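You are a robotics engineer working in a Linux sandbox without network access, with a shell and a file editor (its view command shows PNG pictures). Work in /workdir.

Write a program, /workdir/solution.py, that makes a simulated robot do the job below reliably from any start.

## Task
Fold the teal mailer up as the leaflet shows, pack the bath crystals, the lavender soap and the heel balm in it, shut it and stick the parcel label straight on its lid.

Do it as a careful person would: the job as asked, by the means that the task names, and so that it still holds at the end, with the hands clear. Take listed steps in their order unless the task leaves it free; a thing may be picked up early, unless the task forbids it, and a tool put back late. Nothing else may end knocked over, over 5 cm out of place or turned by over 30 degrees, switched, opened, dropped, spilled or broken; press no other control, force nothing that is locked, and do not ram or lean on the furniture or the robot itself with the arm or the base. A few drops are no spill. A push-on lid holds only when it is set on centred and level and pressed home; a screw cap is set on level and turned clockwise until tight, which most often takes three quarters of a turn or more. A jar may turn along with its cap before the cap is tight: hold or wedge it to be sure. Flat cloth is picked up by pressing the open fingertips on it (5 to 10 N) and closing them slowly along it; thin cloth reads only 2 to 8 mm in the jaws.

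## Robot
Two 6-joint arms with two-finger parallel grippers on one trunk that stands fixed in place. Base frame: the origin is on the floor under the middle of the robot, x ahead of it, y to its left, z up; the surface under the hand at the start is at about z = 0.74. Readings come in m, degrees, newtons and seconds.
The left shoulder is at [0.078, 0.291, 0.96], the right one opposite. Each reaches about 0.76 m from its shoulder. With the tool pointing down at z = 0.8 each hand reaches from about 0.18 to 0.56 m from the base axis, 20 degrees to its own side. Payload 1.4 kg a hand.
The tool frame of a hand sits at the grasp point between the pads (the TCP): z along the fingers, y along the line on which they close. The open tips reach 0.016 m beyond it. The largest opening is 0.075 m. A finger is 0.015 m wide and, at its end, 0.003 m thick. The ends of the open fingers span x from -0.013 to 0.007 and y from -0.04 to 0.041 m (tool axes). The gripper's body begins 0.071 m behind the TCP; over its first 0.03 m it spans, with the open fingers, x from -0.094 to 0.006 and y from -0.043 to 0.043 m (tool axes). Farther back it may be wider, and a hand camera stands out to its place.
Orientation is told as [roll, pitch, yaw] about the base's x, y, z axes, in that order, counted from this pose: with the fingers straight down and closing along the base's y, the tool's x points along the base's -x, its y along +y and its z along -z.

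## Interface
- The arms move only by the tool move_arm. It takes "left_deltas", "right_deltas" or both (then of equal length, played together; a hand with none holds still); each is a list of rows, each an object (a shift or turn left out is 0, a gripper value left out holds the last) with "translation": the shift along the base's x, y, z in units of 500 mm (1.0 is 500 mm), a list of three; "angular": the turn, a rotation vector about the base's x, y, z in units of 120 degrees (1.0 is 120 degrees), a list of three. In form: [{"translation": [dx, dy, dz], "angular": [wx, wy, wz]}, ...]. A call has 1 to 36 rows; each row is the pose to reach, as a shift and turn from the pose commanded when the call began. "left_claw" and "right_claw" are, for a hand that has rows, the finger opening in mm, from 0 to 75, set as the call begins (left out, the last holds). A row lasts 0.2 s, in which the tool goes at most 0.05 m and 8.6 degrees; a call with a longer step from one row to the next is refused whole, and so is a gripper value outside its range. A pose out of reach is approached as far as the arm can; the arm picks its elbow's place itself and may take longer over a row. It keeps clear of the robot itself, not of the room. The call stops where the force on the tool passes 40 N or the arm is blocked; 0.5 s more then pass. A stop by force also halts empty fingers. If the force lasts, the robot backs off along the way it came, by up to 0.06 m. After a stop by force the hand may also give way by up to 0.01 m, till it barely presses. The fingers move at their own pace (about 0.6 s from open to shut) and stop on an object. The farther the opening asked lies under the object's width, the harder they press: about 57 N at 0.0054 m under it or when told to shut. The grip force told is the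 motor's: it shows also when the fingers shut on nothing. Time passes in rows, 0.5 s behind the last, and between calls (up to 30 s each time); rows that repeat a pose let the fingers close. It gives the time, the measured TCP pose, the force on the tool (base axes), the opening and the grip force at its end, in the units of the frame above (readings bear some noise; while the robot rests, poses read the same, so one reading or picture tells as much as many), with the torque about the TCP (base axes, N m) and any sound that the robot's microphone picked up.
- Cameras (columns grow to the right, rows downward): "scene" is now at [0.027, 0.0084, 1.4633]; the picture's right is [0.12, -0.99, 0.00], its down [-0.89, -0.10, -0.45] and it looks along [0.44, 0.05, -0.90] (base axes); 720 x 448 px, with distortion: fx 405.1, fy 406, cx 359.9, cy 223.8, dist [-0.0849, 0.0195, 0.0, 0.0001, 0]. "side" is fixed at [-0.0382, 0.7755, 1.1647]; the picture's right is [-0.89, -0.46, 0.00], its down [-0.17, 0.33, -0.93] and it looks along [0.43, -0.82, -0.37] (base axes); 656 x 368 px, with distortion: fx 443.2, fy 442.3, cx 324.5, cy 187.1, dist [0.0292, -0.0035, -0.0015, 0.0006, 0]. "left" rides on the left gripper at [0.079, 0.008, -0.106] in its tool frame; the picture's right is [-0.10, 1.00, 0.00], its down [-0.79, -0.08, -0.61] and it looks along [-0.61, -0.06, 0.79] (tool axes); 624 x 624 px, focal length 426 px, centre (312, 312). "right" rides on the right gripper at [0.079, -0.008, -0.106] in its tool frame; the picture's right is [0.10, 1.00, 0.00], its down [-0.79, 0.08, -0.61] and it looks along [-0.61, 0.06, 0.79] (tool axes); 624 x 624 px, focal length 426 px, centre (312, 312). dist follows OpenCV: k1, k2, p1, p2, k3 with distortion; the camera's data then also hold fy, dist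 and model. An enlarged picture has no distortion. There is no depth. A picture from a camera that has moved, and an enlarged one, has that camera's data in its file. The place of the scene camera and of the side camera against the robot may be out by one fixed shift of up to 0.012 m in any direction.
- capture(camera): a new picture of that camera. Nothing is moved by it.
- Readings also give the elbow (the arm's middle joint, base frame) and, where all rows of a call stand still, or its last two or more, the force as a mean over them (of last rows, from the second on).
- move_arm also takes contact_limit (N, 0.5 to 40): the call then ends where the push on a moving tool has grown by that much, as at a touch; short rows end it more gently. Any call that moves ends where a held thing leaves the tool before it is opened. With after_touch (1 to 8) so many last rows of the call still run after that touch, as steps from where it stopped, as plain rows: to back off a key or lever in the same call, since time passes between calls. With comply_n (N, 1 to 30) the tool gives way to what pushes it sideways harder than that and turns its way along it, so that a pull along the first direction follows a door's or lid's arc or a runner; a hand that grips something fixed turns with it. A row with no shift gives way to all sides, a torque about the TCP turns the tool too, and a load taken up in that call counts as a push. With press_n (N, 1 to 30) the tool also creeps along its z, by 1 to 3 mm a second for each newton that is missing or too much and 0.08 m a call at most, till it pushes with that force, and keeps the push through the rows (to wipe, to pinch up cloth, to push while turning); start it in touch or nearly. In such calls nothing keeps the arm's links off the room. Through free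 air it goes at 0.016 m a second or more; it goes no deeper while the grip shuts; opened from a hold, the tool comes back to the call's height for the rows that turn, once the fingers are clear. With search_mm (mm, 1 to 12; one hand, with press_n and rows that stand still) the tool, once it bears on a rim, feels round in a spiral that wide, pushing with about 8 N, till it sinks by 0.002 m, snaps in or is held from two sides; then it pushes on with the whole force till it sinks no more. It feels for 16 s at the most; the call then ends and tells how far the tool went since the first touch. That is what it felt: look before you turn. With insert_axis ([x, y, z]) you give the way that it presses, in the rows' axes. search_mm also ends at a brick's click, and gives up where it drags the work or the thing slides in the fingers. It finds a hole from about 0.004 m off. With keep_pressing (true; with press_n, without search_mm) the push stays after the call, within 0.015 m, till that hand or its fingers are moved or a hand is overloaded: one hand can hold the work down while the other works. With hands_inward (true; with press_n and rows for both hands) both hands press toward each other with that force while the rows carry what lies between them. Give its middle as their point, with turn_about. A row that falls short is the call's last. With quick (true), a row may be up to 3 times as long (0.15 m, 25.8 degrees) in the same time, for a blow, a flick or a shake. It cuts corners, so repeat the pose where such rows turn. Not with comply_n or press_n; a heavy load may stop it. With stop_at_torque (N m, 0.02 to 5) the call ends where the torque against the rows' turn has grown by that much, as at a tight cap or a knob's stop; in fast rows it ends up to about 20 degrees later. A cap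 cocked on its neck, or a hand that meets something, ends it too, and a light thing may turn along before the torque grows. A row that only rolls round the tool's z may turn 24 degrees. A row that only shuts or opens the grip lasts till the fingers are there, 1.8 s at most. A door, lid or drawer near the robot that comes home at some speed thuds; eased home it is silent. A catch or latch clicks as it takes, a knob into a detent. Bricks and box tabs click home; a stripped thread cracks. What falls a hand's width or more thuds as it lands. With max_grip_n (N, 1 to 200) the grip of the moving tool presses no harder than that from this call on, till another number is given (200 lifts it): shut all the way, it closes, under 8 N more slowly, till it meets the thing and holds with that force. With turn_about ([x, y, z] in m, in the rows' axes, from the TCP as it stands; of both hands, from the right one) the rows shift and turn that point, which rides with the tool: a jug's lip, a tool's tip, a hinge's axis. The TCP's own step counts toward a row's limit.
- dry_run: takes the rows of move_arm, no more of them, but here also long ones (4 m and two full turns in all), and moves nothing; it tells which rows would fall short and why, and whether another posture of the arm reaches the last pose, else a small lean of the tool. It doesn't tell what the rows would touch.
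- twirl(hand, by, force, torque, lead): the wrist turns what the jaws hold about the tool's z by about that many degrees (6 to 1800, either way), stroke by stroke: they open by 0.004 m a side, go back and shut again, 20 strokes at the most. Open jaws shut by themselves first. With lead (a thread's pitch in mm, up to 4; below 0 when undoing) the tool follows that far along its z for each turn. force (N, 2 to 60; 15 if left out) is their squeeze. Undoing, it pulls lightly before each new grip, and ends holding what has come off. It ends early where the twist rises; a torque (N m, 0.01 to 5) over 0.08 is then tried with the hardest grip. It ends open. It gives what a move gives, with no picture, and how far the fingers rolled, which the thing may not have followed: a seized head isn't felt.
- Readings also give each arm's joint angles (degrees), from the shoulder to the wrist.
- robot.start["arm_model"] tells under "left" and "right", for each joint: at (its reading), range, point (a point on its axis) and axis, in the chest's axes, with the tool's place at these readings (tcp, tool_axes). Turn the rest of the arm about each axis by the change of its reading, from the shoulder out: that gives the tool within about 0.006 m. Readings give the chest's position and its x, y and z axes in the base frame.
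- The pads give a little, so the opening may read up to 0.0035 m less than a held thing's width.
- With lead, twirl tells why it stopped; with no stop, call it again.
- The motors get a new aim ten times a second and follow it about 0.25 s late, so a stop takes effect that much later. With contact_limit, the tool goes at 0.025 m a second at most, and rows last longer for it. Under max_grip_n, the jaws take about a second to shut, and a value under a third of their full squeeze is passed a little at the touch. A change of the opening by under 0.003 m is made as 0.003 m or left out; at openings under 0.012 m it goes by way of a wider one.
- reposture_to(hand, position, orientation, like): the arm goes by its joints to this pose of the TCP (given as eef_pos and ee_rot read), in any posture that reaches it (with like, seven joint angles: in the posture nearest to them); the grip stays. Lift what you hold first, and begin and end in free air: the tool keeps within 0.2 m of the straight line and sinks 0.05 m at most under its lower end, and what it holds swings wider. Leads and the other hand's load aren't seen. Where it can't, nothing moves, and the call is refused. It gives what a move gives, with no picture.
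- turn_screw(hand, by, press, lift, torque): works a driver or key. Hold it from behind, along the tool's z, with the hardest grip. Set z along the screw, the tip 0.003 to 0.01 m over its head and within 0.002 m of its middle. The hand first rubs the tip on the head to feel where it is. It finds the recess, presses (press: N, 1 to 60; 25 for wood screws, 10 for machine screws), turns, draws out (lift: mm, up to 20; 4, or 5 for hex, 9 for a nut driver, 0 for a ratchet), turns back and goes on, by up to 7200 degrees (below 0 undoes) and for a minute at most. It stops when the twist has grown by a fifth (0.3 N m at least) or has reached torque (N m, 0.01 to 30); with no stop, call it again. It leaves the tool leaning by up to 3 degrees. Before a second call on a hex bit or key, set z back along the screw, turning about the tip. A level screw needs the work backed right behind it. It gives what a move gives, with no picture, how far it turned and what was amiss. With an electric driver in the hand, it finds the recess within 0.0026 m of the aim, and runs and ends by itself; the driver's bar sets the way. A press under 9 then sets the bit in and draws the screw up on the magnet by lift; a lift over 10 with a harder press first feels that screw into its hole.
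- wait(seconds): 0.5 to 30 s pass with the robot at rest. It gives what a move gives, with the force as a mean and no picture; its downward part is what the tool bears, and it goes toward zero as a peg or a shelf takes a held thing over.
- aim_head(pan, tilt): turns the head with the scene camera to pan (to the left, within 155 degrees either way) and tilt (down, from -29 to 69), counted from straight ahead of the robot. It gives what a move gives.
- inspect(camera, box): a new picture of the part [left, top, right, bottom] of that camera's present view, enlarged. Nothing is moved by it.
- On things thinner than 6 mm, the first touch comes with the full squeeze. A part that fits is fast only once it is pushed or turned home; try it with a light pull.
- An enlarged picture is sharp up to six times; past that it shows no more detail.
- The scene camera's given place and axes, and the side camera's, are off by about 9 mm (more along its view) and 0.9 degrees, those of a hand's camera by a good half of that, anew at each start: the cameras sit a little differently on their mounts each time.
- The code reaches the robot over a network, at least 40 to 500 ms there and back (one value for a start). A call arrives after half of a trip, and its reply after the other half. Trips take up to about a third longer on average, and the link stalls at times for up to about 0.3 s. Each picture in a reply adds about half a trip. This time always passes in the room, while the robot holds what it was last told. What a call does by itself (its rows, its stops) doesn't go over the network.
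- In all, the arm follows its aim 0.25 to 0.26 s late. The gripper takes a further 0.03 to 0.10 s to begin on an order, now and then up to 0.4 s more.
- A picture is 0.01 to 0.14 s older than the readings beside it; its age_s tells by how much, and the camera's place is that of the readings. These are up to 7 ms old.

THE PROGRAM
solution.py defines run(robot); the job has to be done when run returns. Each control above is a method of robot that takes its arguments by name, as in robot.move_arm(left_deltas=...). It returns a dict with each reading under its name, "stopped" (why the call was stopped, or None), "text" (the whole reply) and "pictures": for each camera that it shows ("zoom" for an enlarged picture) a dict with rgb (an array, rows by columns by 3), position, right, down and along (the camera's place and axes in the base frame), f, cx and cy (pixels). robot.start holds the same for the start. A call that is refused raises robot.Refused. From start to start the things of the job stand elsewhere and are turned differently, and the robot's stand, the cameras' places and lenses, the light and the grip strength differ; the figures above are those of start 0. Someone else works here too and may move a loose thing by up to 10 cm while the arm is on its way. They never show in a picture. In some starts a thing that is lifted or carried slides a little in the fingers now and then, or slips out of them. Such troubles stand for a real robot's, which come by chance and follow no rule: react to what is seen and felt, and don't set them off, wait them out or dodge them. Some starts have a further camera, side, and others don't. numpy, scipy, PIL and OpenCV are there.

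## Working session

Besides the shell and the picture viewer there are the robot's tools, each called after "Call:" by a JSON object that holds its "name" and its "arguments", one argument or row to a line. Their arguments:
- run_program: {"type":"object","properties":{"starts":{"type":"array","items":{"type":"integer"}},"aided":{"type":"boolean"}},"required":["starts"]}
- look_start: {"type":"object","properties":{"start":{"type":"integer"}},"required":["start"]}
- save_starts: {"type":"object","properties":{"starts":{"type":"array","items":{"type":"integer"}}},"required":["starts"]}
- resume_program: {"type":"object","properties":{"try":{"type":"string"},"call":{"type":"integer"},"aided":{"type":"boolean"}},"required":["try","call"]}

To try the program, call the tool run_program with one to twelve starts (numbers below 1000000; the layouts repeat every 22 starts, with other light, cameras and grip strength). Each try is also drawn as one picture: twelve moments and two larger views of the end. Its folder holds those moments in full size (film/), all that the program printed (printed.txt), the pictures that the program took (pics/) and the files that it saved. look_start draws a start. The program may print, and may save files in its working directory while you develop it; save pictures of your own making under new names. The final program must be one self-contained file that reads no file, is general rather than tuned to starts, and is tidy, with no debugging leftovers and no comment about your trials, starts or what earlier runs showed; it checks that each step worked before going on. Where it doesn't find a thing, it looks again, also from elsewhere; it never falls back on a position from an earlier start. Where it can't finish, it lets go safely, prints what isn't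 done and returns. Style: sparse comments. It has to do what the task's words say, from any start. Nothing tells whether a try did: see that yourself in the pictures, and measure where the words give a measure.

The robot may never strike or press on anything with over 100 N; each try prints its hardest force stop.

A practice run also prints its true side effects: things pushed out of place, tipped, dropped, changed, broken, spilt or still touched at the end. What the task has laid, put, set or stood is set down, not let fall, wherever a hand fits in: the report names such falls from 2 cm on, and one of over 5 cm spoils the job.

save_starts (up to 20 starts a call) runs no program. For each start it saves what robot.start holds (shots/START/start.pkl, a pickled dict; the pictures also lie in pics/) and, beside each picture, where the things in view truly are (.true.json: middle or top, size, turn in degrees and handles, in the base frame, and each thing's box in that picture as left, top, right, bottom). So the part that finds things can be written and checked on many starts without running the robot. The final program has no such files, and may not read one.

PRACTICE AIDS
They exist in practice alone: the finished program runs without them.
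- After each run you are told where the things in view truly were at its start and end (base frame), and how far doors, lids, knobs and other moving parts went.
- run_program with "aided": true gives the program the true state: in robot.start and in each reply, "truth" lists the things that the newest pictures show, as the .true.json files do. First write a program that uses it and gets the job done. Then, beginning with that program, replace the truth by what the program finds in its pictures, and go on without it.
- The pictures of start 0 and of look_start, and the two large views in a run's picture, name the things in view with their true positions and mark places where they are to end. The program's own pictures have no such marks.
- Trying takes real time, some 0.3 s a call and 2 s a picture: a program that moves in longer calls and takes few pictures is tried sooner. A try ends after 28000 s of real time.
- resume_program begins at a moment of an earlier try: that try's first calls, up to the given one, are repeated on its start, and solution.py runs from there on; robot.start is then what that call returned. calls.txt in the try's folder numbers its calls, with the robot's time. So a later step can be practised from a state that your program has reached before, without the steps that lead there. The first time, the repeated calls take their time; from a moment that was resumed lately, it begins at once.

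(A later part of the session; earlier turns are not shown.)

View /workdir/runs/101_start204/film.png

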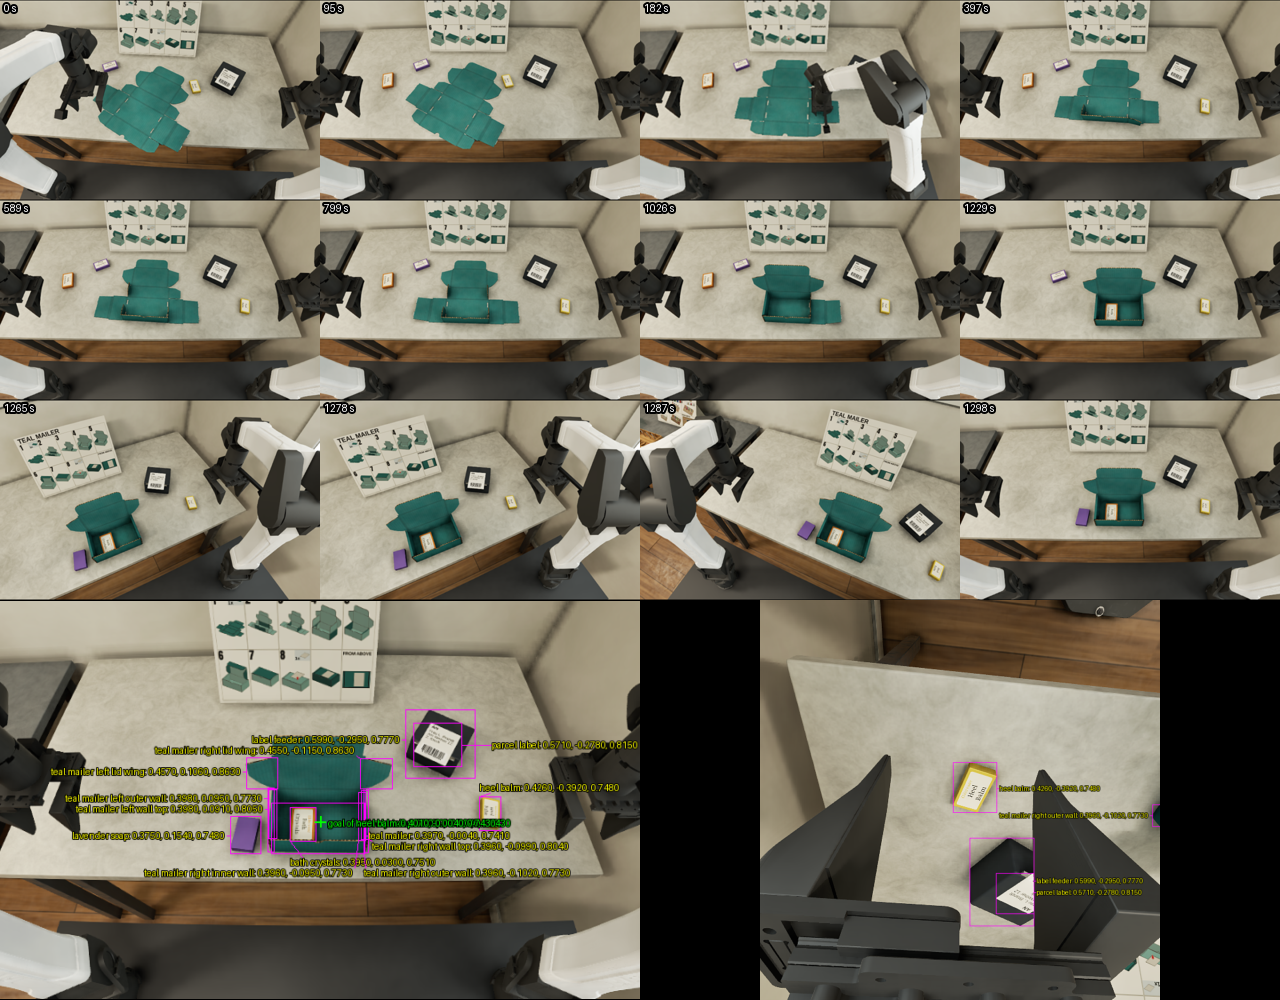

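```bash
cd /workdir; ls; wc -l src/* solution.py; cat src/35_things.py
```

```text
__pycache__
build.sh
dev
geo.py
pics
runs
shots
solution.py
src
start0
summ.py
    68 src/10_base.py
    85 src/20_blank.py
   192 src/30_vision.py
   116 src/35_things.py
   282 src/40_arm.py
   236 src/50_cell.py
   298 src/60_fold.py
   174 src/70_shut.py
   227 src/75_pack.py
    84 src/80_label.py
    17 src/90_run.py
  1757 solution.py
  3536 total
CARTONS = {'heel balm': (vec(.070, .040, .016), 49), 'bath crystals': (vec(.085, .052, .016), 28),
           'lavender soap': (vec(.075, .048, .017), 261)}
LABEL = vec(.100, .076, 0)
FEEDER = vec(.118, .120, .075)
CORNERS = vec(*[(u, v, z) for u in (-.5, .5) for v in (-.5, .5) for z in (0, 1)])


class Block:
    """An upright box: the middle of its underside, its turn and its size."""

    def __init__(self, foot, yaw, size):
        self.foot, self.yaw, self.size = np.array(foot, float), yaw, size

    def at(self, *point):
        return self.foot + yawed(self.yaw) @ vec(*point)

    def corners(self):
        return self.foot + CORNERS * self.size @ yawed(self.yaw).T

    def rim(self):
        return self.foot + rim_samples(CORNERS[[0, 4, 6, 2], :2] * self.size[:2], .01)[0] @ yawed(self.yaw).T

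    def gaps(self, points):
        """How far each point is from the block."""
        local = (points - self.foot) @ yawed(self.yaw) - UP * self.size / 2
        return norm(np.maximum(abs(local) - self.size / 2, 0), axis=-1)


def balanced(pic):
    """Hue, saturation and brightness, with the pale surroundings as neutral and of brightness 1."""
    rgb = cv2.GaussianBlur(pic['rgb'], (0, 0), .6)
    return cv2.cvtColor(rgb / pale_colour(rgb, .3), cv2.COLOR_RGB2HSV).transpose(2, 0, 1)


def on_level(pic, uv, height):
    """Where the rays of these pixels meet a level plane."""
    want = (uv - (pic['cx'], pic['cy'])) / pic['f']
    ray, (eye, axes) = want, camera_pose(pic)
    for _ in range(6):
        rays = np.c_[ray, np.ones(len(ray))] @ axes.T
        ray = ray + (uv - project(pic, eye + rays)) / pic['f']
    return eye + rays * ((height - eye[2]) / np.minimum(rays[:, 2], -1e-3))[:, None]


def carton_mask(pic, name):
    colour, (hue, saturation, brightness) = CARTONS[name][1], balanced(pic)
    mask = (abs(wrapped(hue - colour)) < (10 if colour < 90 else 25)) & (saturation > .15) & (brightness > .12)
    return cv2.morphologyEx(mask.astype(np.uint8), cv2.MORPH_CLOSE, np.ones((3, 3), np.uint8))


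def find_carton(pic, name, slack=.002):
    """The carton on the table whose outline best fits a patch of its colour, or None."""
    size, mask = CARTONS[name][0], carton_mask(pic, name)
    angles = radians(np.arange(0, 360, 10))
    normals, best = np.array([cos(angles), sin(angles)]), (slack, None)
    for contour in cv2.findContours(mask, cv2.RETR_EXTERNAL, cv2.CHAIN_APPROX_NONE)[0]:
        hull = cv2.convexHull(contour)[:, 0]
        top = on_level(pic, hull + .5, TABLE + size[2] / 2)
        centre, (a, b), yaw = cv2.minAreaRect(top[:, :2].astype(np.float32))
        inside = cv2.fillConvexPoly(np.zeros_like(mask), hull, 1) > 0
        if not .6 < a * b / (size[0] * size[1]) < 2.4 or not .15 < mask[inside].mean() < .85:
            continue
        reach, scale = ((hull + .5) @ normals).max(0), norm(top[0] - pic['position']) / pic['f']

        def misses(x):
            seen = (project(pic, Block((x[0], x[1], TABLE), x[2], size).corners()) @ normals).max(0)
            return np.r_[(seen - reach) * scale + x[3], x[3]]

        for start in (yaw, yaw + 90):
            fit = optimize.least_squares(misses, [*centre, start, 0], x_scale=[.01, .01, 10, .01])
            if np.sqrt(np.mean(fit.fun ** 2)) < best[0]:
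                best = (np.sqrt(np.mean(fit.fun ** 2)), Block((*fit.x[:2], TABLE), fit.x[2], size))
    return best[1]


def spot_label(pic):
    """Rough place of a white sheet that has the dark feeder round its far end, or None."""
    height, half, best = TABLE + FEEDER[2], 25, (.62, None)
    brightness = plan_view(pic, balanced(pic)[2], height)
    light, dark = (brightness > .5).astype(np.float32), ((brightness < .42) & (brightness > 0)).astype(np.float32)
    grid = np.mgrid[-half:half + 1, -half:half + 1].transpose(1, 2, 0) * CELL
    for yaw in range(-75, 76, 5):
        u, v = (grid @ yawed(yaw)[:2, :2]).transpose(2, 0, 1)
        beyond = np.maximum(abs(u) - LABEL[0] / 2, abs(v) - LABEL[1] / 2)
        sheet, rim = beyond < -.002, (beyond > .003) & (beyond < .018) & (u > -.012)
        score = cv2.filter2D(light, -1, sheet / sheet.sum()) * cv2.filter2D(dark, -1, rim / rim.sum())
        if score.max() > best[0]:
            best = (score.max(), Block((*GRID.reshape(-1, 2)[score.argmax()], height), yaw, LABEL))
    return best[1]


def fit_label(pic, label):
    """Lay the label's outline on the falls from white to a darker ground; None if too few are found."""
    grey = cv2.GaussianBlur(pic['rgb'][..., 0], (0, 0), .8)
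    rim, normals = rim_samples(CORNERS[[0, 4, 6, 2], :2] * LABEL[:2], .003)
    for reach in (.008, .005, .003, .003):
        steps = np.arange(-reach - .002, reach + .002, .0002)
        line = sample(grey, project(pic, label.foot + (rim[:, None] + steps[:, None] * normals[:, None]) @ yawed(label.yaw).T))
        outside = np.maximum.accumulate(line[:, ::-1], 1)[:, ::-1]
        fall = outside[:, :-16] - outside[:, 16:]
        ok, out = fall.max(1) > .3 * np.percentile(line, 90), steps[8:-8][fall.argmax(1)]
        if ok.mean() < .45:
            return None
        J = np.c_[normals[:, :2], np.cross(rim, normals)[:, 2], np.ones(len(rim))][ok]
        x = optimize.least_squares(lambda x: np.r_[J @ x - out[ok], x[3]], np.zeros(4), loss='cauchy', f_scale=reach / 5).x
        label = Block(label.at(x[0], x[1], 0), label.yaw + degrees(x[2]), LABEL)
    return label if (abs(J @ x - out[ok]) < .0015).sum() > .4 * len(rim) else None


def bare_table(pic):
    """How far each cell of GRID is from anything but the bare table, and the x of the table's near edge."""
    _, saturation, brightness = balanced(pic)
    bare = plan_view(pic, ((saturation < .2) & (brightness > .45)).astype(np.float32)) > .5
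    rows, covered = GRID[:, 0, 0], bare | (plan_view(pic, pic['mask']) > .5)
    edge = rows[(covered[:, abs(GRID[0, :, 1]) < .35].mean(1) < .45) & (rows < .4)].max(initial=rows[0]) + CELL / 2
    return ndimage.distance_transform_edt(ndimage.median_filter(bare, 3) & (GRID[..., 0] > edge)) * CELL, edge
```

```bash
cd /workdir; cat src/75_pack.py; cat dev/off.py
```

```text
# Strips (u from, u to, half width) that the mailer and the hands take up: just over the table, and up to the feeder's top.
FLAT = [(-.122, .122, .149), (-.06, .06, .229), (.122, .222, .14), (.222, .292, .095)]
EARS_LOW, EARS_HIGH = FLAT + [(.06, .11, .185)], FLAT + [(-.03, .07, .27), (.04, .135, .25)]
ROLL_LOW, ROLL_HIGH = FLAT + [(-.14, .02, .315)], FLAT + [(-.15, .047, .365), (.04, .08, .25)]
BOX = [(-.07, .07, .12)]
# Where each carton goes (v, z): the smallest lies on the largest, so that the lid's wings find the floor free.
PACKING = {'bath crystals': (.032, CARD), 'lavender soap': (-.034, CARD), 'heel balm': (.03, CARD + .016)}
LEAN = 30


def gap(block, zones):
    """How far a block is from zones, each of them strips round a mailer at some x, y and yaw."""
    rim = block.rim() * LEVEL
    return min(Block(vec(x, y, 0) + yawed(yaw)[:, 0] * (a + b) / 2, yaw, vec(b - a, 2 * v, 0)).gaps(rim).min()
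               for strips, (x, y, yaw) in zones for a, b, v in strips)


def sweep(start, end):
    return [(FLAT, place) for place in np.linspace(start, end, 6)]


class Packer(Shutter):
    """Makes room on the table and puts the cartons in the box."""

    def __init__(self, robot):
        super().__init__(robot)
        self.zones, self.loose, self.sightings, self.carried = [], list(PACKING), {}, None

    def see_label(self):
        self.clear()
        for head in HEAD_POSES:
            rough = spot_label(self.overview(head))
            label = rough and fit_label(self.closer(rough.foot, .16), rough)
            if label:
                self.link.obstacles = [Block(label.at(.034, 0, -FEEDER[2]), label.yaw, FEEDER),
                                       Block(label.at(0, 0, -FEEDER[2]), label.yaw, LABEL + UP * FEEDER[2])]
                return label
        raise Trouble('the label was not found')

    def see_carton(self, name):
        self.clear()
        if (name, self.link.moves) not in self.sightings:
            self.sightings[name, self.link.moves] = self.seek_carton(name)
        return self.sightings[name, self.link.moves]

    def seek_carton(self, name):
        for head in HEAD_POSES:
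            rough = find_carton(self.overview(head), name, slack=.003)
            if rough:
                return find_carton(self.closer(rough.foot, .16), name) or rough
        for arm in self.arms.values():
            carton = find_carton(arm.look(), name, slack=.003)
            if carton:
                return carton
        raise Trouble(f'the {name} was not found')

    def plan_places(self):
        """Places for the ears, the side walls and the packing: well on the table, in reach and clear of the feeder."""
        def best(start, rows, reach, strips, wish):
            def cost(place):
                tight = [max(.015 - gap(block, zones), 0) for block in self.link.obstacles for zones in ([(strips, place)], sweep(start, place)[2:])]
                return 15 * sum(tight) + norm((place - wish) * (2, 1, 0))

            return min((vec(x, y, 0) for x in rows for y in np.arange(0, min(.14, reach - x) + .001, .01)), key=cost)

        self.see_label()
        self.observe()
        edge, now = bare_table(self.view)[1], vec(self.state['x'], self.state['y'], self.state['yaw'])
        rows = np.arange(.34, max(.415, edge + .1), .01)
        ears = best(now, [x for x in rows if x > max(.365, edge + .085) and not .112 < x - edge < .135], .52, EARS_HIGH, (.393, .02, 0))
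        walls = best(ears, rows[rows > edge + .065], .51, ROLL_HIGH, ears - (.01, 0, 0))
        box = vec(max(.39, edge + .07), 0, 0)
        self.zones = [(BOX, box), (EARS_LOW, ears), (ROLL_LOW, walls), *sweep(now, ears), *sweep(ears, walls)]
        self.note('places', edge, ears, walls, box)
        return ears[:2], walls[:2], box[:2]

    def grip(self, arm, carton, yaw, lean, margin=.014):
        """The pose that holds a carton across its width, if the hand can get there with some margin."""
        p, R = carton.foot + yawed(yaw) @ vec(-.005, 0, .008), yawed(yaw) @ grip_axes(0, lean)
        ways = [UP * .025, UP * .05, *(yawed(angle)[:, 0] * margin for angle in range(0, 360, 90))]
        if arm.reaches(*[(p + way, R) for way in ways], (self.above(arm, p, R, .13), R), spare=5 + 200 * margin):
            return p, R

    def stance(self, arm, carton, leans):
        """A yaw and a lean with which the hand can take the carton, or None."""
        outward = carton.foot - arm.points[0]
        yaws = sorted((carton.yaw, carton.yaw + 180), key=lambda yaw: -yawed(yaw)[:, 0] @ outward)
        return next(((yaw, lean) for lean in leans for yaw in yaws if self.grip(arm, carton, yaw, lean)), None)

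    def pick(self, arm, name, carton, yaw, lean):
        p, R = self.grip(arm, carton, yaw, lean)
        self.hover(arm, p + UP * .05, R, .075)
        seen = find_carton(arm.look(), name, slack=.003)
        self.note('pick', name, carton.foot, carton.yaw, seen and seen.foot - carton.foot, seen and seen.yaw)
        pose = seen and norm(seen.foot - carton.foot) < .03 and self.grip(arm, seen, yaw + wrapped(seen.yaw - yaw, 180), lean, 0)
        if not pose:
            raise Trouble(f'the {name} is not where it was')
        p, R = pose
        arm.line((p + UP * .025, R), (p, R), step=.012, tolerance=.002)
        self.nip(arm, carton.size[1], 10)
        self.carried = arm, carton, p, R
        self.rise(arm)
        self.holding(arm, carton)

    def holding(self, arm, carton):
        if abs(arm.width() - carton.size[1]) > .006:
            raise Trouble('the carton slipped out of the fingers')

    def put(self, arm, carton, p, R, play):
        self.holding(arm, carton)
        arm.line((p + UP * .006, R), step=.012, tolerance=.002)
        arm.push((p, R, -UP))
        arm.stay(3, opening=carton.size[1] + play)
        self.carried = None
        arm.line((p + UP * .08, R), step=.015, tolerance=.02)

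    def withdraw(self):
        """A carton that is still in the fingers goes back to where it was taken."""
        if self.carried:
            (arm, carton, p, R), self.carried = self.carried, None
            if abs(arm.width() - carton.size[1]) < .006:
                if norm(arm.pose()[0] - p) > .03:
                    self.rise(arm)
                    self.sidestep(arm)
                    self.hover(arm, p + UP * .03, R)
                self.put(arm, carton, p, R, .016)
        super().withdraw()

    def room_for(self, name):
        """How far each cell of GRID is from the table's rim and from the things on it."""
        cells = np.dstack([GRID, np.full(GRID.shape[:2], TABLE)])
        blocks = self.link.obstacles + [self.see_carton(other) for other in self.loose if other != name]
        return np.min([bare_table(self.overview())[0], *(block.gaps(cells) for block in blocks)], 0)

    def free_spot(self, arm, carton, lean, room):
        """The nearest place on the bare table that is out of the way and handy for packing."""
        cells = GRID[::4, ::4][room[::4, ::4] > .07]
        for x, y in sorted(cells[cells[:, 1] * arm.side > .15], key=lambda cell: norm(cell - (.42, .38 * arm.side)))[:400]:
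            yaw = degrees(np.arctan2(y - arm.points[0][1], x - arm.points[0][0]))
            spot = Block((x, y, TABLE), yaw, carton.size)
            if gap(spot, self.zones) > .035 and self.grip(arm, spot, yaw, LEAN) and self.grip(arm, spot, yaw, lean):
                return spot
        raise Trouble('there is no free place for a carton')

    def drag(self, arm, carton, room):
        """Draw a far carton nearer with the fingertips on its top."""
        heading = degrees(np.arctan2(*(carton.foot - arm.points[0])[1::-1]))
        top = carton.at(0, 0, carton.size[2])

        def free(shift):
            for k in np.linspace(0, 1, 6):
                rim = Block(carton.foot + shift * k, carton.yaw, carton.size + .02).rim()
                cells = np.round((rim[carton.gaps(rim) > .02, :2] - GRID[0, 0]) / CELL).astype(int)
                if (ndimage.map_coordinates(room, cells.T, order=0) == 0).any():
                    return False
            return True

        def useful(shift):
            moved = Block(carton.foot + shift - unit(shift) * .025, carton.yaw, carton.size)
            return self.stance(arm, moved, (LEAN, 15, 0)) or gap(carton, self.zones) < .02 < gap(moved, self.zones)

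        shifts = [-yawed(heading + side * angle)[:, 0] * length for length in np.arange(.04, .25, .02) for angle in range(0, 101, 20) for side in SIDES]
        shift = next((shift for shift in shifts if free(shift) and useful(shift)), None)
        if shift is None:
            raise Trouble('there is no room to draw a carton nearer')

        def course(lean):
            R = yawed(heading) @ grip_axes(0, lean)
            tip = top + UP * .007 * sin(radians(lean)) - R[:, 0] * LEVEL * .007
            return [(tip + UP * .02, R)] + [(tip + shift * k, R, -UP * 4, np.eye(3)) for k in (0, .25, .5, .75, 1, 1)]

        stops = arm.choose(course, (20, 30, 40, 50))
        self.hover(arm, *stops[0], .025)
        arm.follow(stops[1:], 3, LEVEL)

    def set_aside(self, name, carton):
        arm = self.arms[1 if carton.foot[1] > self.state['y'] else -1]
        stance, room = self.stance(arm, carton, (LEAN, 15, 0, 42)), self.room_for(name)
        if not stance:
            return self.drag(arm, carton, room)
        spot = self.free_spot(arm, carton, stance[1], room)
        self.note('aside', name, stance, spot.foot)
        self.pick(arm, name, carton, *stance)
        p, R = self.grip(arm, spot, spot.yaw, stance[1])
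        self.hover(arm, p + UP * .03, R)
        self.put(arm, carton, p, R, .016)

    def make_room(self):
        def blocking():
            cartons = sorted(((name, self.see_carton(name)) for name in CARTONS), key=lambda item: item[1].foot[0])
            return next((item for item in cartons if gap(item[1], self.zones) < .02), None)

        self.until('a carton lies in the way', lambda: not blocking(), lambda: self.set_aside(*blocking()), 8)

    def in_box(self, name):
        """Whether a carton is seen in its place, behind the front wall and clear of the side walls."""
        self.observe()
        pic, (_, width, height) = self.closer(self.at(0, 0), .24), CARTONS[name][0]
        u, v = np.mgrid[-.027:.056:.001, -.089:.089:.001]
        points = self.at(0, 0, PACKING[name][1] + height) + u[..., None] * self.way(1, 0) + v[..., None] * self.way(0, 1)
        seen = sample(carton_mask(pic, name).astype(np.float32), project(pic, points)) > .5
        patches = ndimage.label(ndimage.binary_opening(seen, np.ones((2, 2))))[0]
        across = v[patches == np.bincount(patches[patches > 0], minlength=2)[1:].argmax() + 1]
        self.note('in box', name, len(across), across.min(initial=1), across.max(initial=-1))
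        return len(across) > 120 and np.ptp(across) > width / 2

    def stow(self, name):
        carton, (v, z) = self.see_carton(name), PACKING[name]
        if Block(self.at(0, 0), self.state['yaw'], vec(.12, .2, .06)).gaps(carton.foot) == 0:
            raise Trouble(f'the {name} lies askew on the mailer')
        arm = self.arms[1 if carton.foot[1] > self.state['y'] else -1]
        stance, R = self.stance(arm, carton, [LEAN]), self.axes(0, LEAN)
        if not stance:
            return self.set_aside(name, carton)
        self.pick(arm, name, carton, *stance)
        arm.swing(self.at(-.035, .24 * arm.side, .13), R)
        arm.line((self.at(-.03, v, .12), R), (self.at(-.006, v, .085), R), step=.02)
        self.put(arm, carton, self.at(-.005, v, z + .008), R, .009)

    def pack(self, place):
        self.zones = self.zones[:1]
        for name in PACKING:
            self.shift_box(*place)
            self.until(f'the {name} is not in the mailer', lambda: self.in_box(name), lambda: self.stow(name), 6)
            self.loose.remove(name)
# offline access to the solution's code
import glob
for _f in sorted(glob.glob('/workdir/src/[1-8]*.py')): exec(compile(open(_f).read(),_f,'exec'))
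exec(open('/workdir/dev/devrun.py').read())
class FakeRobot:
    def __init__(s,n=0): s.start=pickle.load(open('/workdir/shots/%d/start.pkl'%n,'rb'))
def loadpic(f,cast=1):
    p={k:(np.array(v) if isinstance(v,list) else v) for k,v in json.load(open(f[:-4]+'.json')).items()}
    p['rgb']=cv2.imread(f)[...,::-1].copy(); return prepared(p,cast)
def alltruth(n):
    T={}
    for f in glob.glob(f'/workdir/shots/{n}/pics/*.true.json'):
        for t in json.load(open(f))['things']: T[t['name']]=t
    return T
def overlay(state,pic):
    im=pic['rgb'].clip(0,255).astype(np.uint8)
    for name,(R,t) in placed(state).items():
        P=np.c_[PANELS[name][3],np.zeros(len(PANELS[name][3]))]@R.T+t
        if ((P-pic['position'])@pic['along']).min()<.02: continue
        cv2.polylines(im,[np.round((project(pic,P)-.5)*8).astype(np.int32)],True,(255,0,0),1,cv2.LINE_AA,3)
    return im
```

```bash
cd /workdir; ls runs/101_start204/pics | tail -50; cat runs/101_start204/printed.txt; cat src/50_cell.py
```

```text
658_zoom.json
658_zoom.png
661_left.json
661_left.png
675_scene.json
675_scene.png
676_zoom.json
676_zoom.png
679_scene.json
679_scene.png
682_scene.json
682_scene.png
685_scene.json
685_scene.png
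686_left.json
686_left.png
687_right.json
687_right.png
690_scene.json
690_scene.png
691_zoom.json
691_zoom.png
694_scene.json
694_scene.png
697_scene.json
697_scene.png
700_scene.json
700_scene.png
701_left.json
701_left.png
702_right.json
702_right.png
705_scene.json
705_scene.png
706_zoom.json
706_zoom.png
709_scene.json
709_scene.png
712_scene.json
712_scene.png
715_scene.json
715_scene.png
716_left.json
716_left.png
717_right.json
717_right.png
720_scene.json
720_scene.png
721_zoom.json
721_zoom.png
Stopped: the lavender soap is not in the mailer. Not done: pack the cartons, shut the lid, stick the label on.


SURVEY = [(-.07, .06, .18, 0, 0, 0), (-.03, .10, .12, -70, 0, 0), (-.07, .02, .12, 45, 0, 0), (-.06, .06, .11, 0, 25, 0),
          (.0, .08, .11, 0, -15, 0), (-.04, .0, .11, -20, 0, -35), (.06, .12, .11, -120, 0, 0), (-.02, .12, .11, -70, 30, 0)]
HEAD_POSES = [(0, 60), (25, 55), (-25, 55), (0, 45)]
PARKING = vec(.27, .42, .95)
DWELL = 22


class Cell:
    """Both arms, the head camera and what is known of the mailer."""

    def __init__(self, robot):
        self.link = Link(robot)
        self.arms = {1: Arm(self.link, 'left'), -1: Arm(self.link, 'right')}
        self.head_error, self.view, self.taken = np.zeros(6), None, (None, 0)
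        self.state = {'x': .42, 'y': 0, 'yaw': 0}

    def way(self, u, v, z=0):
        return yawed(self.state['yaw']) @ vec(u, v, z)

    def at(self, u, v, z=0):
        """A point of the mailer's frame; z counts from the table."""
        return vec(self.state['x'], self.state['y'], TABLE) + self.way(u, v, z)

    def axes(self, yaw=0, forward=0, left=0):
        return yawed(self.state['yaw']) @ grip_axes(yaw, forward, left)

    def spot(self, name, u, v, z=0, **angles):
        """Where a point of the flat blank lies now."""
        R, t = placed({**self.state, **angles})[name]
        return R @ vec(u, v, z) + t

    def above(self, arm, p, R, height):
        """The nearest point to this height over p that the hand can reach."""
        inward = unit((arm.points[0] - p) * LEVEL)
        tops = [vec(p[0], p[1], max(p[2], TABLE + height - less)) + inward * k
                for less in (0, .02, .04) for k in (0, .015, .03, .05, .07, -.03, -.06)]
        return next((top for top in tops if arm.reaches((top, R))), tops[-7])

    def rise(self, arm, height=.13, opening=None):
        p, R = arm.pose(arm.goal)
        if arm.load.any():
            arm.push((p, R))
        if p[2] < TABLE + height and not self.parked(arm):
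            arm.line((self.above(arm, p, R, height), R), opening=opening, tolerance=.02)

    def hover(self, arm, p, R, opening=None, height=.13):
        """Come down on a pose from above, or as steeply as the arm's reach allows."""
        self.rise(arm, height)
        arm.swing(self.above(arm, p, R, height), R, opening)
        arm.line((p, R))

    def nip(self, arm, thickness, grip):
        """Shut the jaws, and make sure that they hold something of this thickness."""
        for _ in range(6):
            before = arm.width()
            arm.stay(2, opening=0, max_grip_n=grip)
            if abs(arm.width() - before) < .0006:
                break
        if not max(thickness - .005, .001) < arm.width() < thickness + .004:
            raise Trouble(f'the {arm.name} hand has no proper hold')

    def let_go(self, arm, opening, away):
        p, R = arm.pose(arm.goal)
        arm.push((p, R))
        arm.stay(2, opening=opening)
        arm.line((p + away, R), tolerance=.02)

    def parked(self, arm):
        return norm(arm.pose(arm.goal)[0] - PARKING * (1, arm.side, 1)) < .03

    def park(self, arm):
        if not self.parked(arm):
            arm.swing(PARKING * (1, arm.side, 1), grip_axes(), opening=.075, tolerance=.05)

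    def sidestep(self, arm):
        """Leave the box round the front of its upright lid."""
        p, R = arm.pose(arm.goal)
        u, v, z = (p - self.at(0, 0)) @ yawed(self.state['yaw'])
        if self.state.get('back', 0) > 30 and v * arm.side < .19:
            arm.line((self.above(arm, self.at(min(u, -.02), .2 * arm.side, z), R, 0), R), tolerance=.03)

    def clear(self, *arms):
        for arm in arms or self.arms.values():
            self.rise(arm)
            with contextlib.suppress(OutOfReach):
                self.sidestep(arm)
            self.park(arm)

    def withdraw(self):
        """Loosen both grips and lift the hands off whatever they touch."""
        for attempt in (0, 1, 2):
            try:
                for arm in self.arms.values():
                    for lift in (.01, .03):
                        p, R = arm.pose(arm.goal)
                        if p[2] < TABLE + .2 and arm.reaches((p - R[:, 2] * lift, R), spare=3):
                            arm.push((p - R[:, 2] * lift, R), opening=max(arm.width(), .012) + .006, max_grip_n=60)
                return self.clear()
            except Trouble:
                if attempt == 2:
                    raise

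    def until(self, complaint, done, work, tries=3):
        """Repeat a piece of work until it is seen to be done."""
        while not done():
            if not tries:
                raise Trouble(complaint)
            tries -= 1
            try:
                work()
            except Trouble as trouble:
                self.note('TROUBLE', trouble)
                self.withdraw()

    def overview(self, head=HEAD_POSES[0]):
        if (head, self.link.moves) == self.taken:
            return self.view
        if head != self.taken[0]:
            self.link.call('aim_head', pan=head[0], tilt=head[1])
            self.link.call('wait', seconds=.5)
        self.view = moved_camera(self.link.picture('scene'), self.head_error)
        self.taken = head, self.link.moves
        return self.view

    def closer(self, centre, width):
        """An enlarged head picture of the surroundings of a point."""
        uv = project(self.view, Block(centre, 0, vec(width, width, .02)).corners())
        box = np.r_[uv.min(0).clip(0), np.minimum(uv.max(0), self.view['rgb'].shape[1::-1])]
        return moved_camera(self.link.picture('scene', box=[int(edge) for edge in box]), self.head_error)

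    def fitted(self, state, pic, loose=()):
        """The share of the outline that fits, and the state with place and loose creases laid on the picture."""
        keys = ['x', 'y', 'yaw', *loose]
        x, _, share = fit_outline(lambda x: [({**state, **dict(zip(keys, x))}, pic)], [state.get(key, 0) for key in keys],
                                  [.01, .01, 3] + [15] * len(loose), (16, 10, 6, 4, 3))
        return share, {**state, **dict(zip(keys, x))}

    def track(self, *loose):
        share, self.state = self.fitted(self.state, self.overview(), loose)
        self.note('track', self.state, share)
        return share

    def observe(self, *loose, rivals=({},)):
        """With the hands away: follow the mailer in the likeliest of some states, and seek it anew if it has gone."""
        def rated(state):
            share, state = self.fitted(state, self.view, loose)
            return overlap(self.view, state) + .3 * share, share, state

        def sought(state):
            return match_mailer(self.view, state, state['yaw'] + np.arange(-48, 49, 4))[1]

        self.clear()
        for head, least in zip(HEAD_POSES + HEAD_POSES[:1], (.85, .85, .85, .85, .72)):
            self.overview(head)
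            fits = [rated({**self.state, **rival}) for rival in rivals]
            if max(fit[0] for fit in fits) < 1.06:
                fits += [rated(sought(fit[2])) for fit in fits]
            rating, share, state = max(fits, key=lambda fit: fit[0])
            self.note('observe', state, share, rating)
            if rating > least:
                self.state = state
                return share
        raise Trouble('the mailer was not seen as it should be')

    def find_blank(self):
        self.clear()
        for head in HEAD_POSES:
            score, self.state = match_mailer(self.overview(head), self.state, range(-180, 180, 4))
            if score > .55:
                return
        raise Trouble('the flat mailer was not found')

    def survey(self, arm, shots):
        count = 0
        for x, y, z, yaw, forward, left in SURVEY:
            try:
                arm.swing(vec(min(self.state['x'], .42) + x, self.state['y'] + y * arm.side, TABLE + z),
                          grip_axes(yaw * arm.side, forward, left * arm.side))
            except OutOfReach:
                continue
            self.link.call('wait', seconds=.5)
            raw, q = arm.shoot()
            pic, guess = with_pose(raw, *arm.eye(raw, q, arm.offset, arm.mount)), self.state
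            if count == 0:
                guess = match_mailer(pic, guess, guess['yaw'] + np.arange(-16, 17, 2))[1]
            found = eye_over_blank(pic, guess, (40, 28, 20, 14, 10, 6, 4, 3))
            self.note('survey', arm.name, found[3])
            if found[3] > .35:
                shots.append((arm, raw, q, found))
                count += 1
                self.adjust(shots, 2)
        self.park(arm)
        return count

    def calibrate(self):
        """The flat blank is the target that shows the arms' joint offsets and the cameras' errors."""
        for _ in range(3):
            self.head_error, self.taken = np.zeros(6), (None, 0)
            for arm in self.arms.values():
                arm.offset, arm.mount = np.zeros((2, 6))
            self.find_blank()
            shots = [(None, self.view, None, eye_over_blank(self.view, self.state, (10, 6, 4, 3, 3)))]
            if all(self.survey(arm, shots) >= 4 for arm in self.arms.values()):
                misfit, before = self.adjust(shots, 8), self.at(.1, 0)
                if self.observe() > .7 and norm(self.at(.1, 0) - before) < .008 and misfit < 2:
                    return
        raise Trouble('the cameras did not agree on the place of the mailer')

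    def adjust(self, shots, rounds):
        sigma = np.r_[1, 1, 60, ([.04] * 6 + [.004] * 3 + [.008] * 3) * 2, [.012] * 3 + [.015] * 3]
        slots = {self.arms[1]: 3, self.arms[-1]: 15}

        def misses(z):
            x = z * sigma
            origin, frame, parts = vec(x[0], x[1], TABLE), yawed(x[2]), [z[3:]]
            for arm, pic, q, (p, R, weight, _) in shots:
                if arm:
                    eye, axes = arm.eye(pic, q, *x[slots[arm]:slots[arm] + 12].reshape(2, 6))
                else:
                    eye, axes = camera_pose(moved_camera(pic, x[27:]))
                parts.append(weight @ np.r_[frame.T @ (eye - origin) - p, rotvec(frame.T @ axes @ R.T)])
            return np.concatenate(parts)

        start = [self.state[key] for key in ('x', 'y', 'yaw')] + [v for arm in slots for v in (*arm.offset, *arm.mount)]
        fit = optimize.least_squares(misses, np.r_[start, self.head_error] / sigma, max_nfev=rounds + 1)
        x = fit.x * sigma
        self.state, self.head_error = dict(zip(('x', 'y', 'yaw'), x)), x[27:]
        for arm, k in slots.items():
            arm.offset, arm.mount = x[k:k + 12].reshape(2, 6)
        self.note('adjust', np.sqrt(np.mean(fit.fun ** 2)))
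        return np.sqrt(np.mean(fit.fun ** 2))

    def note(self, *words):
        pass
```

View /workdir/runs/101_start204/pics/679_scene.png

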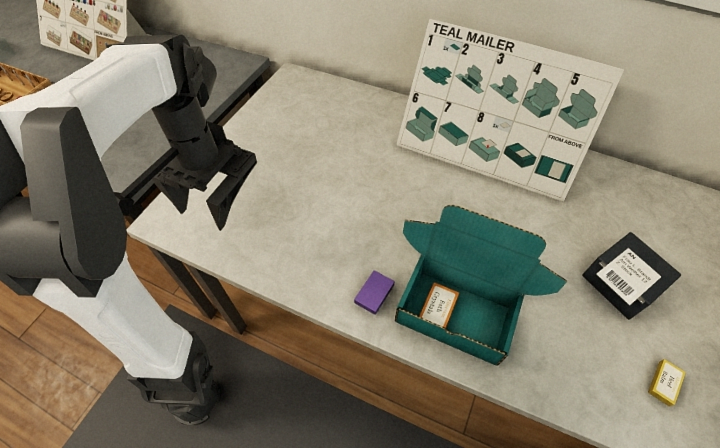

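```bash
cd /workdir; cat src/30_vision.py; cat runs/101_start204/pics/679_scene.json | head -50
```

```text
CELL = .004
GRID = np.mgrid[10:230, -165:166].transpose(1, 2, 0) * CELL


def project(pic, points):
    d = np.asarray(points, float) - pic['position']
    depth = np.maximum(d @ pic['along'], 1e-3)
    x, y = d @ pic['right'] / depth, d @ pic['down'] / depth
    if 'dist' in pic:
        k1, k2, p1, p2, k3 = pic['dist']
        r = x * x + y * y
        gain = 1 + k1 * r + k2 * r ** 2 + k3 * r ** 3
        x, y = x * gain + 2 * p1 * x * y + p2 * (r + 2 * x * x), y * gain + p1 * (r + 2 * y * y) + 2 * p2 * x * y
    return np.stack([pic['f'] * x + pic['cx'], pic.get('fy', pic['f']) * y + pic['cy']], -1)


def camera_pose(pic):
    return np.array(pic['position']), np.c_[pic['right'], pic['down'], pic['along']]


def with_pose(pic, p, R):
    return dict(pic, position=p, right=R[:, 0], down=R[:, 1], along=R[:, 2])


def moved_camera(pic, change):
    p, R = camera_pose(pic)
    return with_pose(pic, p + change[:3], turn(change[3:]) @ R)


def pale_colour(rgb, saturation):
    """The middling colour of a picture's light, nearly grey parts."""
    top = rgb.max(2)
    pale = (top - rgb.min(2) < saturation * top) & (top > .55 * np.percentile(top, 90))
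    return np.median(rgb[pale], 0) if pale.any() else np.full(3, 200, np.float32)


def colour_cast(rgb):
    rough = pale_colour(rgb.astype(np.float32), .42)
    cast = rough * pale_colour(rgb / rough, .2)
    return cast / cast[1]


def prepared(pic, cast=1):
    """The picture without its colour cast, and with its teal strength and teal mask."""
    rgb = pic['rgb'].astype(np.float32) / np.float32(cast)
    r, g, b = cv2.GaussianBlur(rgb, (0, 0), .7).transpose(2, 0, 1)
    mask = (g > 1.45 * r + 6) & (b > 1.25 * r + 4) & (g > .75 * b) & (b > .65 * g)
    return dict(pic, rgb=rgb, teal=np.minimum(g, 1.15 * b) - r, mask=mask.astype(np.float32))


def sample(image, uv):
    return ndimage.map_coordinates(image, [uv[..., 1] - .5, uv[..., 0] - .5], order=1, mode='nearest')


def plan_view(pic, image, height=TABLE):
    """A map of a level plane, on the cells of GRID."""
    uv = project(pic, np.dstack([GRID, np.full(GRID.shape[:2], height)])).astype(np.float32) - .5
    return cv2.remap(image, uv[..., 0], uv[..., 1], cv2.INTER_LINEAR)


def match_mailer(pic, state, yaws):
    """Rough place of the mailer in a picture, and the share of its outline's area that speaks for it."""
    votes, eye, half, best = plan_view(pic, 2 * pic['mask'] - 1), pic['position'], 90, (0, state)
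    for yaw in yaws:
        stencil = np.zeros((2 * half + 1, 2 * half + 1), np.uint8)
        for name, (R, t) in placed({**state, 'yaw': yaw}).items():
            rays = PANELS[name][3] @ R[:, :2].T + t - eye
            corners = ((eye + rays * (TABLE - eye[2]) / rays[:, 2:])[:, :2] - (state['x'], state['y'])) / CELL + half
            cv2.fillPoly(stencil, [np.round(corners[:, ::-1] * 8).astype(np.int32)], 1, shift=3)
        weights = 2.0 * stencil - cv2.dilate(stencil, np.ones((13, 13), np.uint8))
        score = cv2.filter2D(votes, -1, weights.astype(np.float32), borderType=cv2.BORDER_CONSTANT) / abs(weights).sum()
        if score.max() > best[0]:
            x, y = GRID.reshape(-1, 2)[score.argmax()]
            best = (score.max(), {**state, 'x': x, 'y': y, 'yaw': yaw})
    return best


def overlap(pic, state):
    """How well the mailer's silhouette and the teal patch that it lies on cover each other."""
    model = np.zeros(pic['mask'].shape, np.uint8)
    for name, (R, t) in placed(state).items():
        cv2.fillPoly(model, [np.round((project(pic, PANELS[name][3] @ R[:, :2].T + t) - .5) * 8).astype(np.int32)], 1, shift=3)
    teal = cv2.morphologyEx((pic['mask'] > .5).astype(np.uint8), cv2.MORPH_CLOSE, np.ones((5, 5), np.uint8))
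    patches = ndimage.label(ndimage.binary_fill_holes(teal))[0]
    patch = patches == np.bincount(patches[model > 0], minlength=2)[1:].argmax() + 1
    if state.get('lid', 0) > 80 and patch.any():
        patch = cv2.fillConvexPoly(np.zeros_like(model), cv2.convexHull(np.argwhere(patch)[:, ::-1].astype(np.int32)), 1) > 0
    return (patch & (model > 0)).sum() / max((patch | (model > 0)).sum(), 1)


def gauge(pic, state, name, angles):
    """For each crease angle, how well the panel's cut edges lie on brown lines in the teal."""
    scores, eye = [], pic['position']
    for angle in angles:
        frames = placed({**state, name: angle})
        R, t = frames[name]
        points, normals = CUTS[name][0] @ R.T + t, CUTS[name][1] @ R.T
        sight = (eye - points) / norm(eye - points, axis=1)[:, None]
        across = np.cross(np.cross(R[:, 2], normals), sight)
        across *= CARD * 1.3 / norm(across, axis=1)[:, None]
        mid, *beside = (sample(pic['teal'], project(pic, points + across * k)) for k in (0, -1, 1))
        ridge = np.clip((np.mean(beside, 0) - mid) / (np.max(beside, 0).clip(0) + 15), 0, 1) * (np.max(beside, 0) > 12)
        seen = ((normals * sight).sum(1) > .3) & (ray_hits(frames, eye, points, name) > .995)
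        scores.append(ridge[seen].sum() / (seen.sum() + 5))
    return ndimage.gaussian_filter1d(scores, 1)


def outline(state, pic):
    """The mailer's outline in a picture: panel, points on it, pixels and outward normals."""
    frames, eye = placed(state), pic['position']
    corner = np.array(pic['rgb'].shape[1::-1]) - 4
    for name, (R, t) in frames.items():
        local, normals = RIMS[name]
        local = local + UP * np.sign((eye - t) @ R[:, 2]) * CARD / 2
        points, normals = local @ R.T + t, normals @ R.T
        tangents = np.cross(R[:, 2], normals)
        outward = np.cross(tangents, points - eye)
        outward /= norm(outward, axis=1)[:, None]
        facing = (outward * normals).sum(1)
        outward *= np.sign(facing)[:, None]
        uv = project(pic, points)
        ok = ((points - eye) @ pic['along'] > .03) & (uv > 4).all(1) & (uv < corner).all(1) & (abs(facing) > .12)
        ok &= ray_hits(frames, eye, points, name) > .995
        for gap in (.0015, .005):
            ok &= np.isinf(ray_hits(frames, eye, points + outward * gap))
        if ok.any():
            n = (project(pic, points + tangents * .001) - uv)[:, ::-1] * (1, -1)
            sign = np.sign(((project(pic, points + outward * .001) - uv) * n).sum(1))
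            yield name, local[ok], uv[ok], (n * (sign / (norm(n, axis=1) + 1e-9))[:, None])[ok]


def find_edges(pic, uv, normals, reach):
    """The nearest fall from teal to something else along each normal."""
    steps = np.arange(-reach - 4, reach + 4.01, .5)
    line = uv[:, None] + steps[:, None] * normals[:, None]
    teal, mask = sample(pic['teal'], line), sample(pic['mask'], line)
    fall = teal[:, 6:-10] - teal[:, 10:-6]
    good = (mask[:, 2:-14] > .5) & (mask[:, 16:] < .5) & (fall > 6) & (fall > .25 * teal[:, 2:-14])
    good[:, 1:-1] &= (fall[:, 1:-1] >= fall[:, :-2]) & (fall[:, 1:-1] > fall[:, 2:])
    good[:, [0, -1]] = False
    at, row = steps[8:-8], np.arange(len(uv))
    k = np.where(good, abs(at), 1e9).argmin(1).clip(1, len(at) - 2)
    a, b, c = fall[row, k - 1], fall[row, k], fall[row, k + 1]
    offset = at[k] + .25 * (a - c) / np.minimum(a - 2 * b + c, -1e-6)
    return uv + offset[:, None] * normals, good.any(1)


def fit_outline(views, start, sigma, reaches=(24, 16, 10, 6, 4, 3)):
    """Lay the outlines of views(x) = [(state, pic), ...] on teal edges: x, covariance, share that fits."""
    start, sigma = np.array(start, float), np.array(sigma, float)
    x = start.copy()
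    for reach in reaches:
        seen, total = [], 0
        for state, pic in views(x):
            seen.append([])
            for name, local, uv, normals in outline(state, pic):
                found, ok = find_edges(pic, uv, normals, reach)
                seen[-1].append((name, local[ok], found[ok], normals[ok]))
                total += len(uv)

        def misses(x):
            parts = [np.zeros(0)]
            for (state, pic), edges in zip(views(x), seen):
                frames = placed(state)
                for name, local, found, normals in edges:
                    R, t = frames[name]
                    parts.append(((project(pic, local @ R.T + t) - found) * normals).sum(1))
            return np.concatenate(parts)

        miss = misses(x)
        J = np.array([(misses(x + d * sigma * 1e-3) - miss) * 1e3 for d in np.eye(len(x))]).T
        step = np.zeros(len(x))
        for _ in range(6):
            weight = .25 / (1 + ((miss + J @ step) / max(.7, reach / 4)) ** 2) ** 2
            H = (J.T * weight) @ J + np.eye(len(x))
            step = -np.linalg.solve(H, (J.T * weight) @ miss + (x - start) / sigma)
        x = x + step * sigma
    return x, np.linalg.inv(H) * np.outer(sigma, sigma), (abs(miss + J @ step) < 1.5).sum() / max(total, 60)


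def eye_over_blank(pic, state, reaches):
    """The camera's pose in the flat blank's frame, the weights of its errors, and the share that fits."""
    change, cov, share = fit_outline(lambda x: [(state, moved_camera(pic, x))], np.zeros(6), [.03] * 3 + [.08] * 3, reaches)
    p, R = camera_pose(moved_camera(pic, change))
    frame = yawed(state['yaw'])
    both = np.kron(np.eye(2), frame)
    cov = both.T @ cov @ both + np.diag([.0012 ** 2] * 3 + [.003 ** 2] * 3)
    return frame.T @ (p - vec(state['x'], state['y'], TABLE)), frame.T @ R, np.linalg.cholesky(np.linalg.inv(cov)).T, share


{"position": [0.0323, 0.0364, 1.4754], "right": [0.4213, -0.9069, 0.0], "down": [-0.7424, -0.3448, -0.5745], "along": [0.521, 0.242, -0.8185], "f": 407.3, "cx": 359.9, "cy": 223.8, "fy": 408.2, "dist": [-0.0849, 0.0195, 0.0, 0.0001, 0], "model": "radial", "age_s": 0.026}
```

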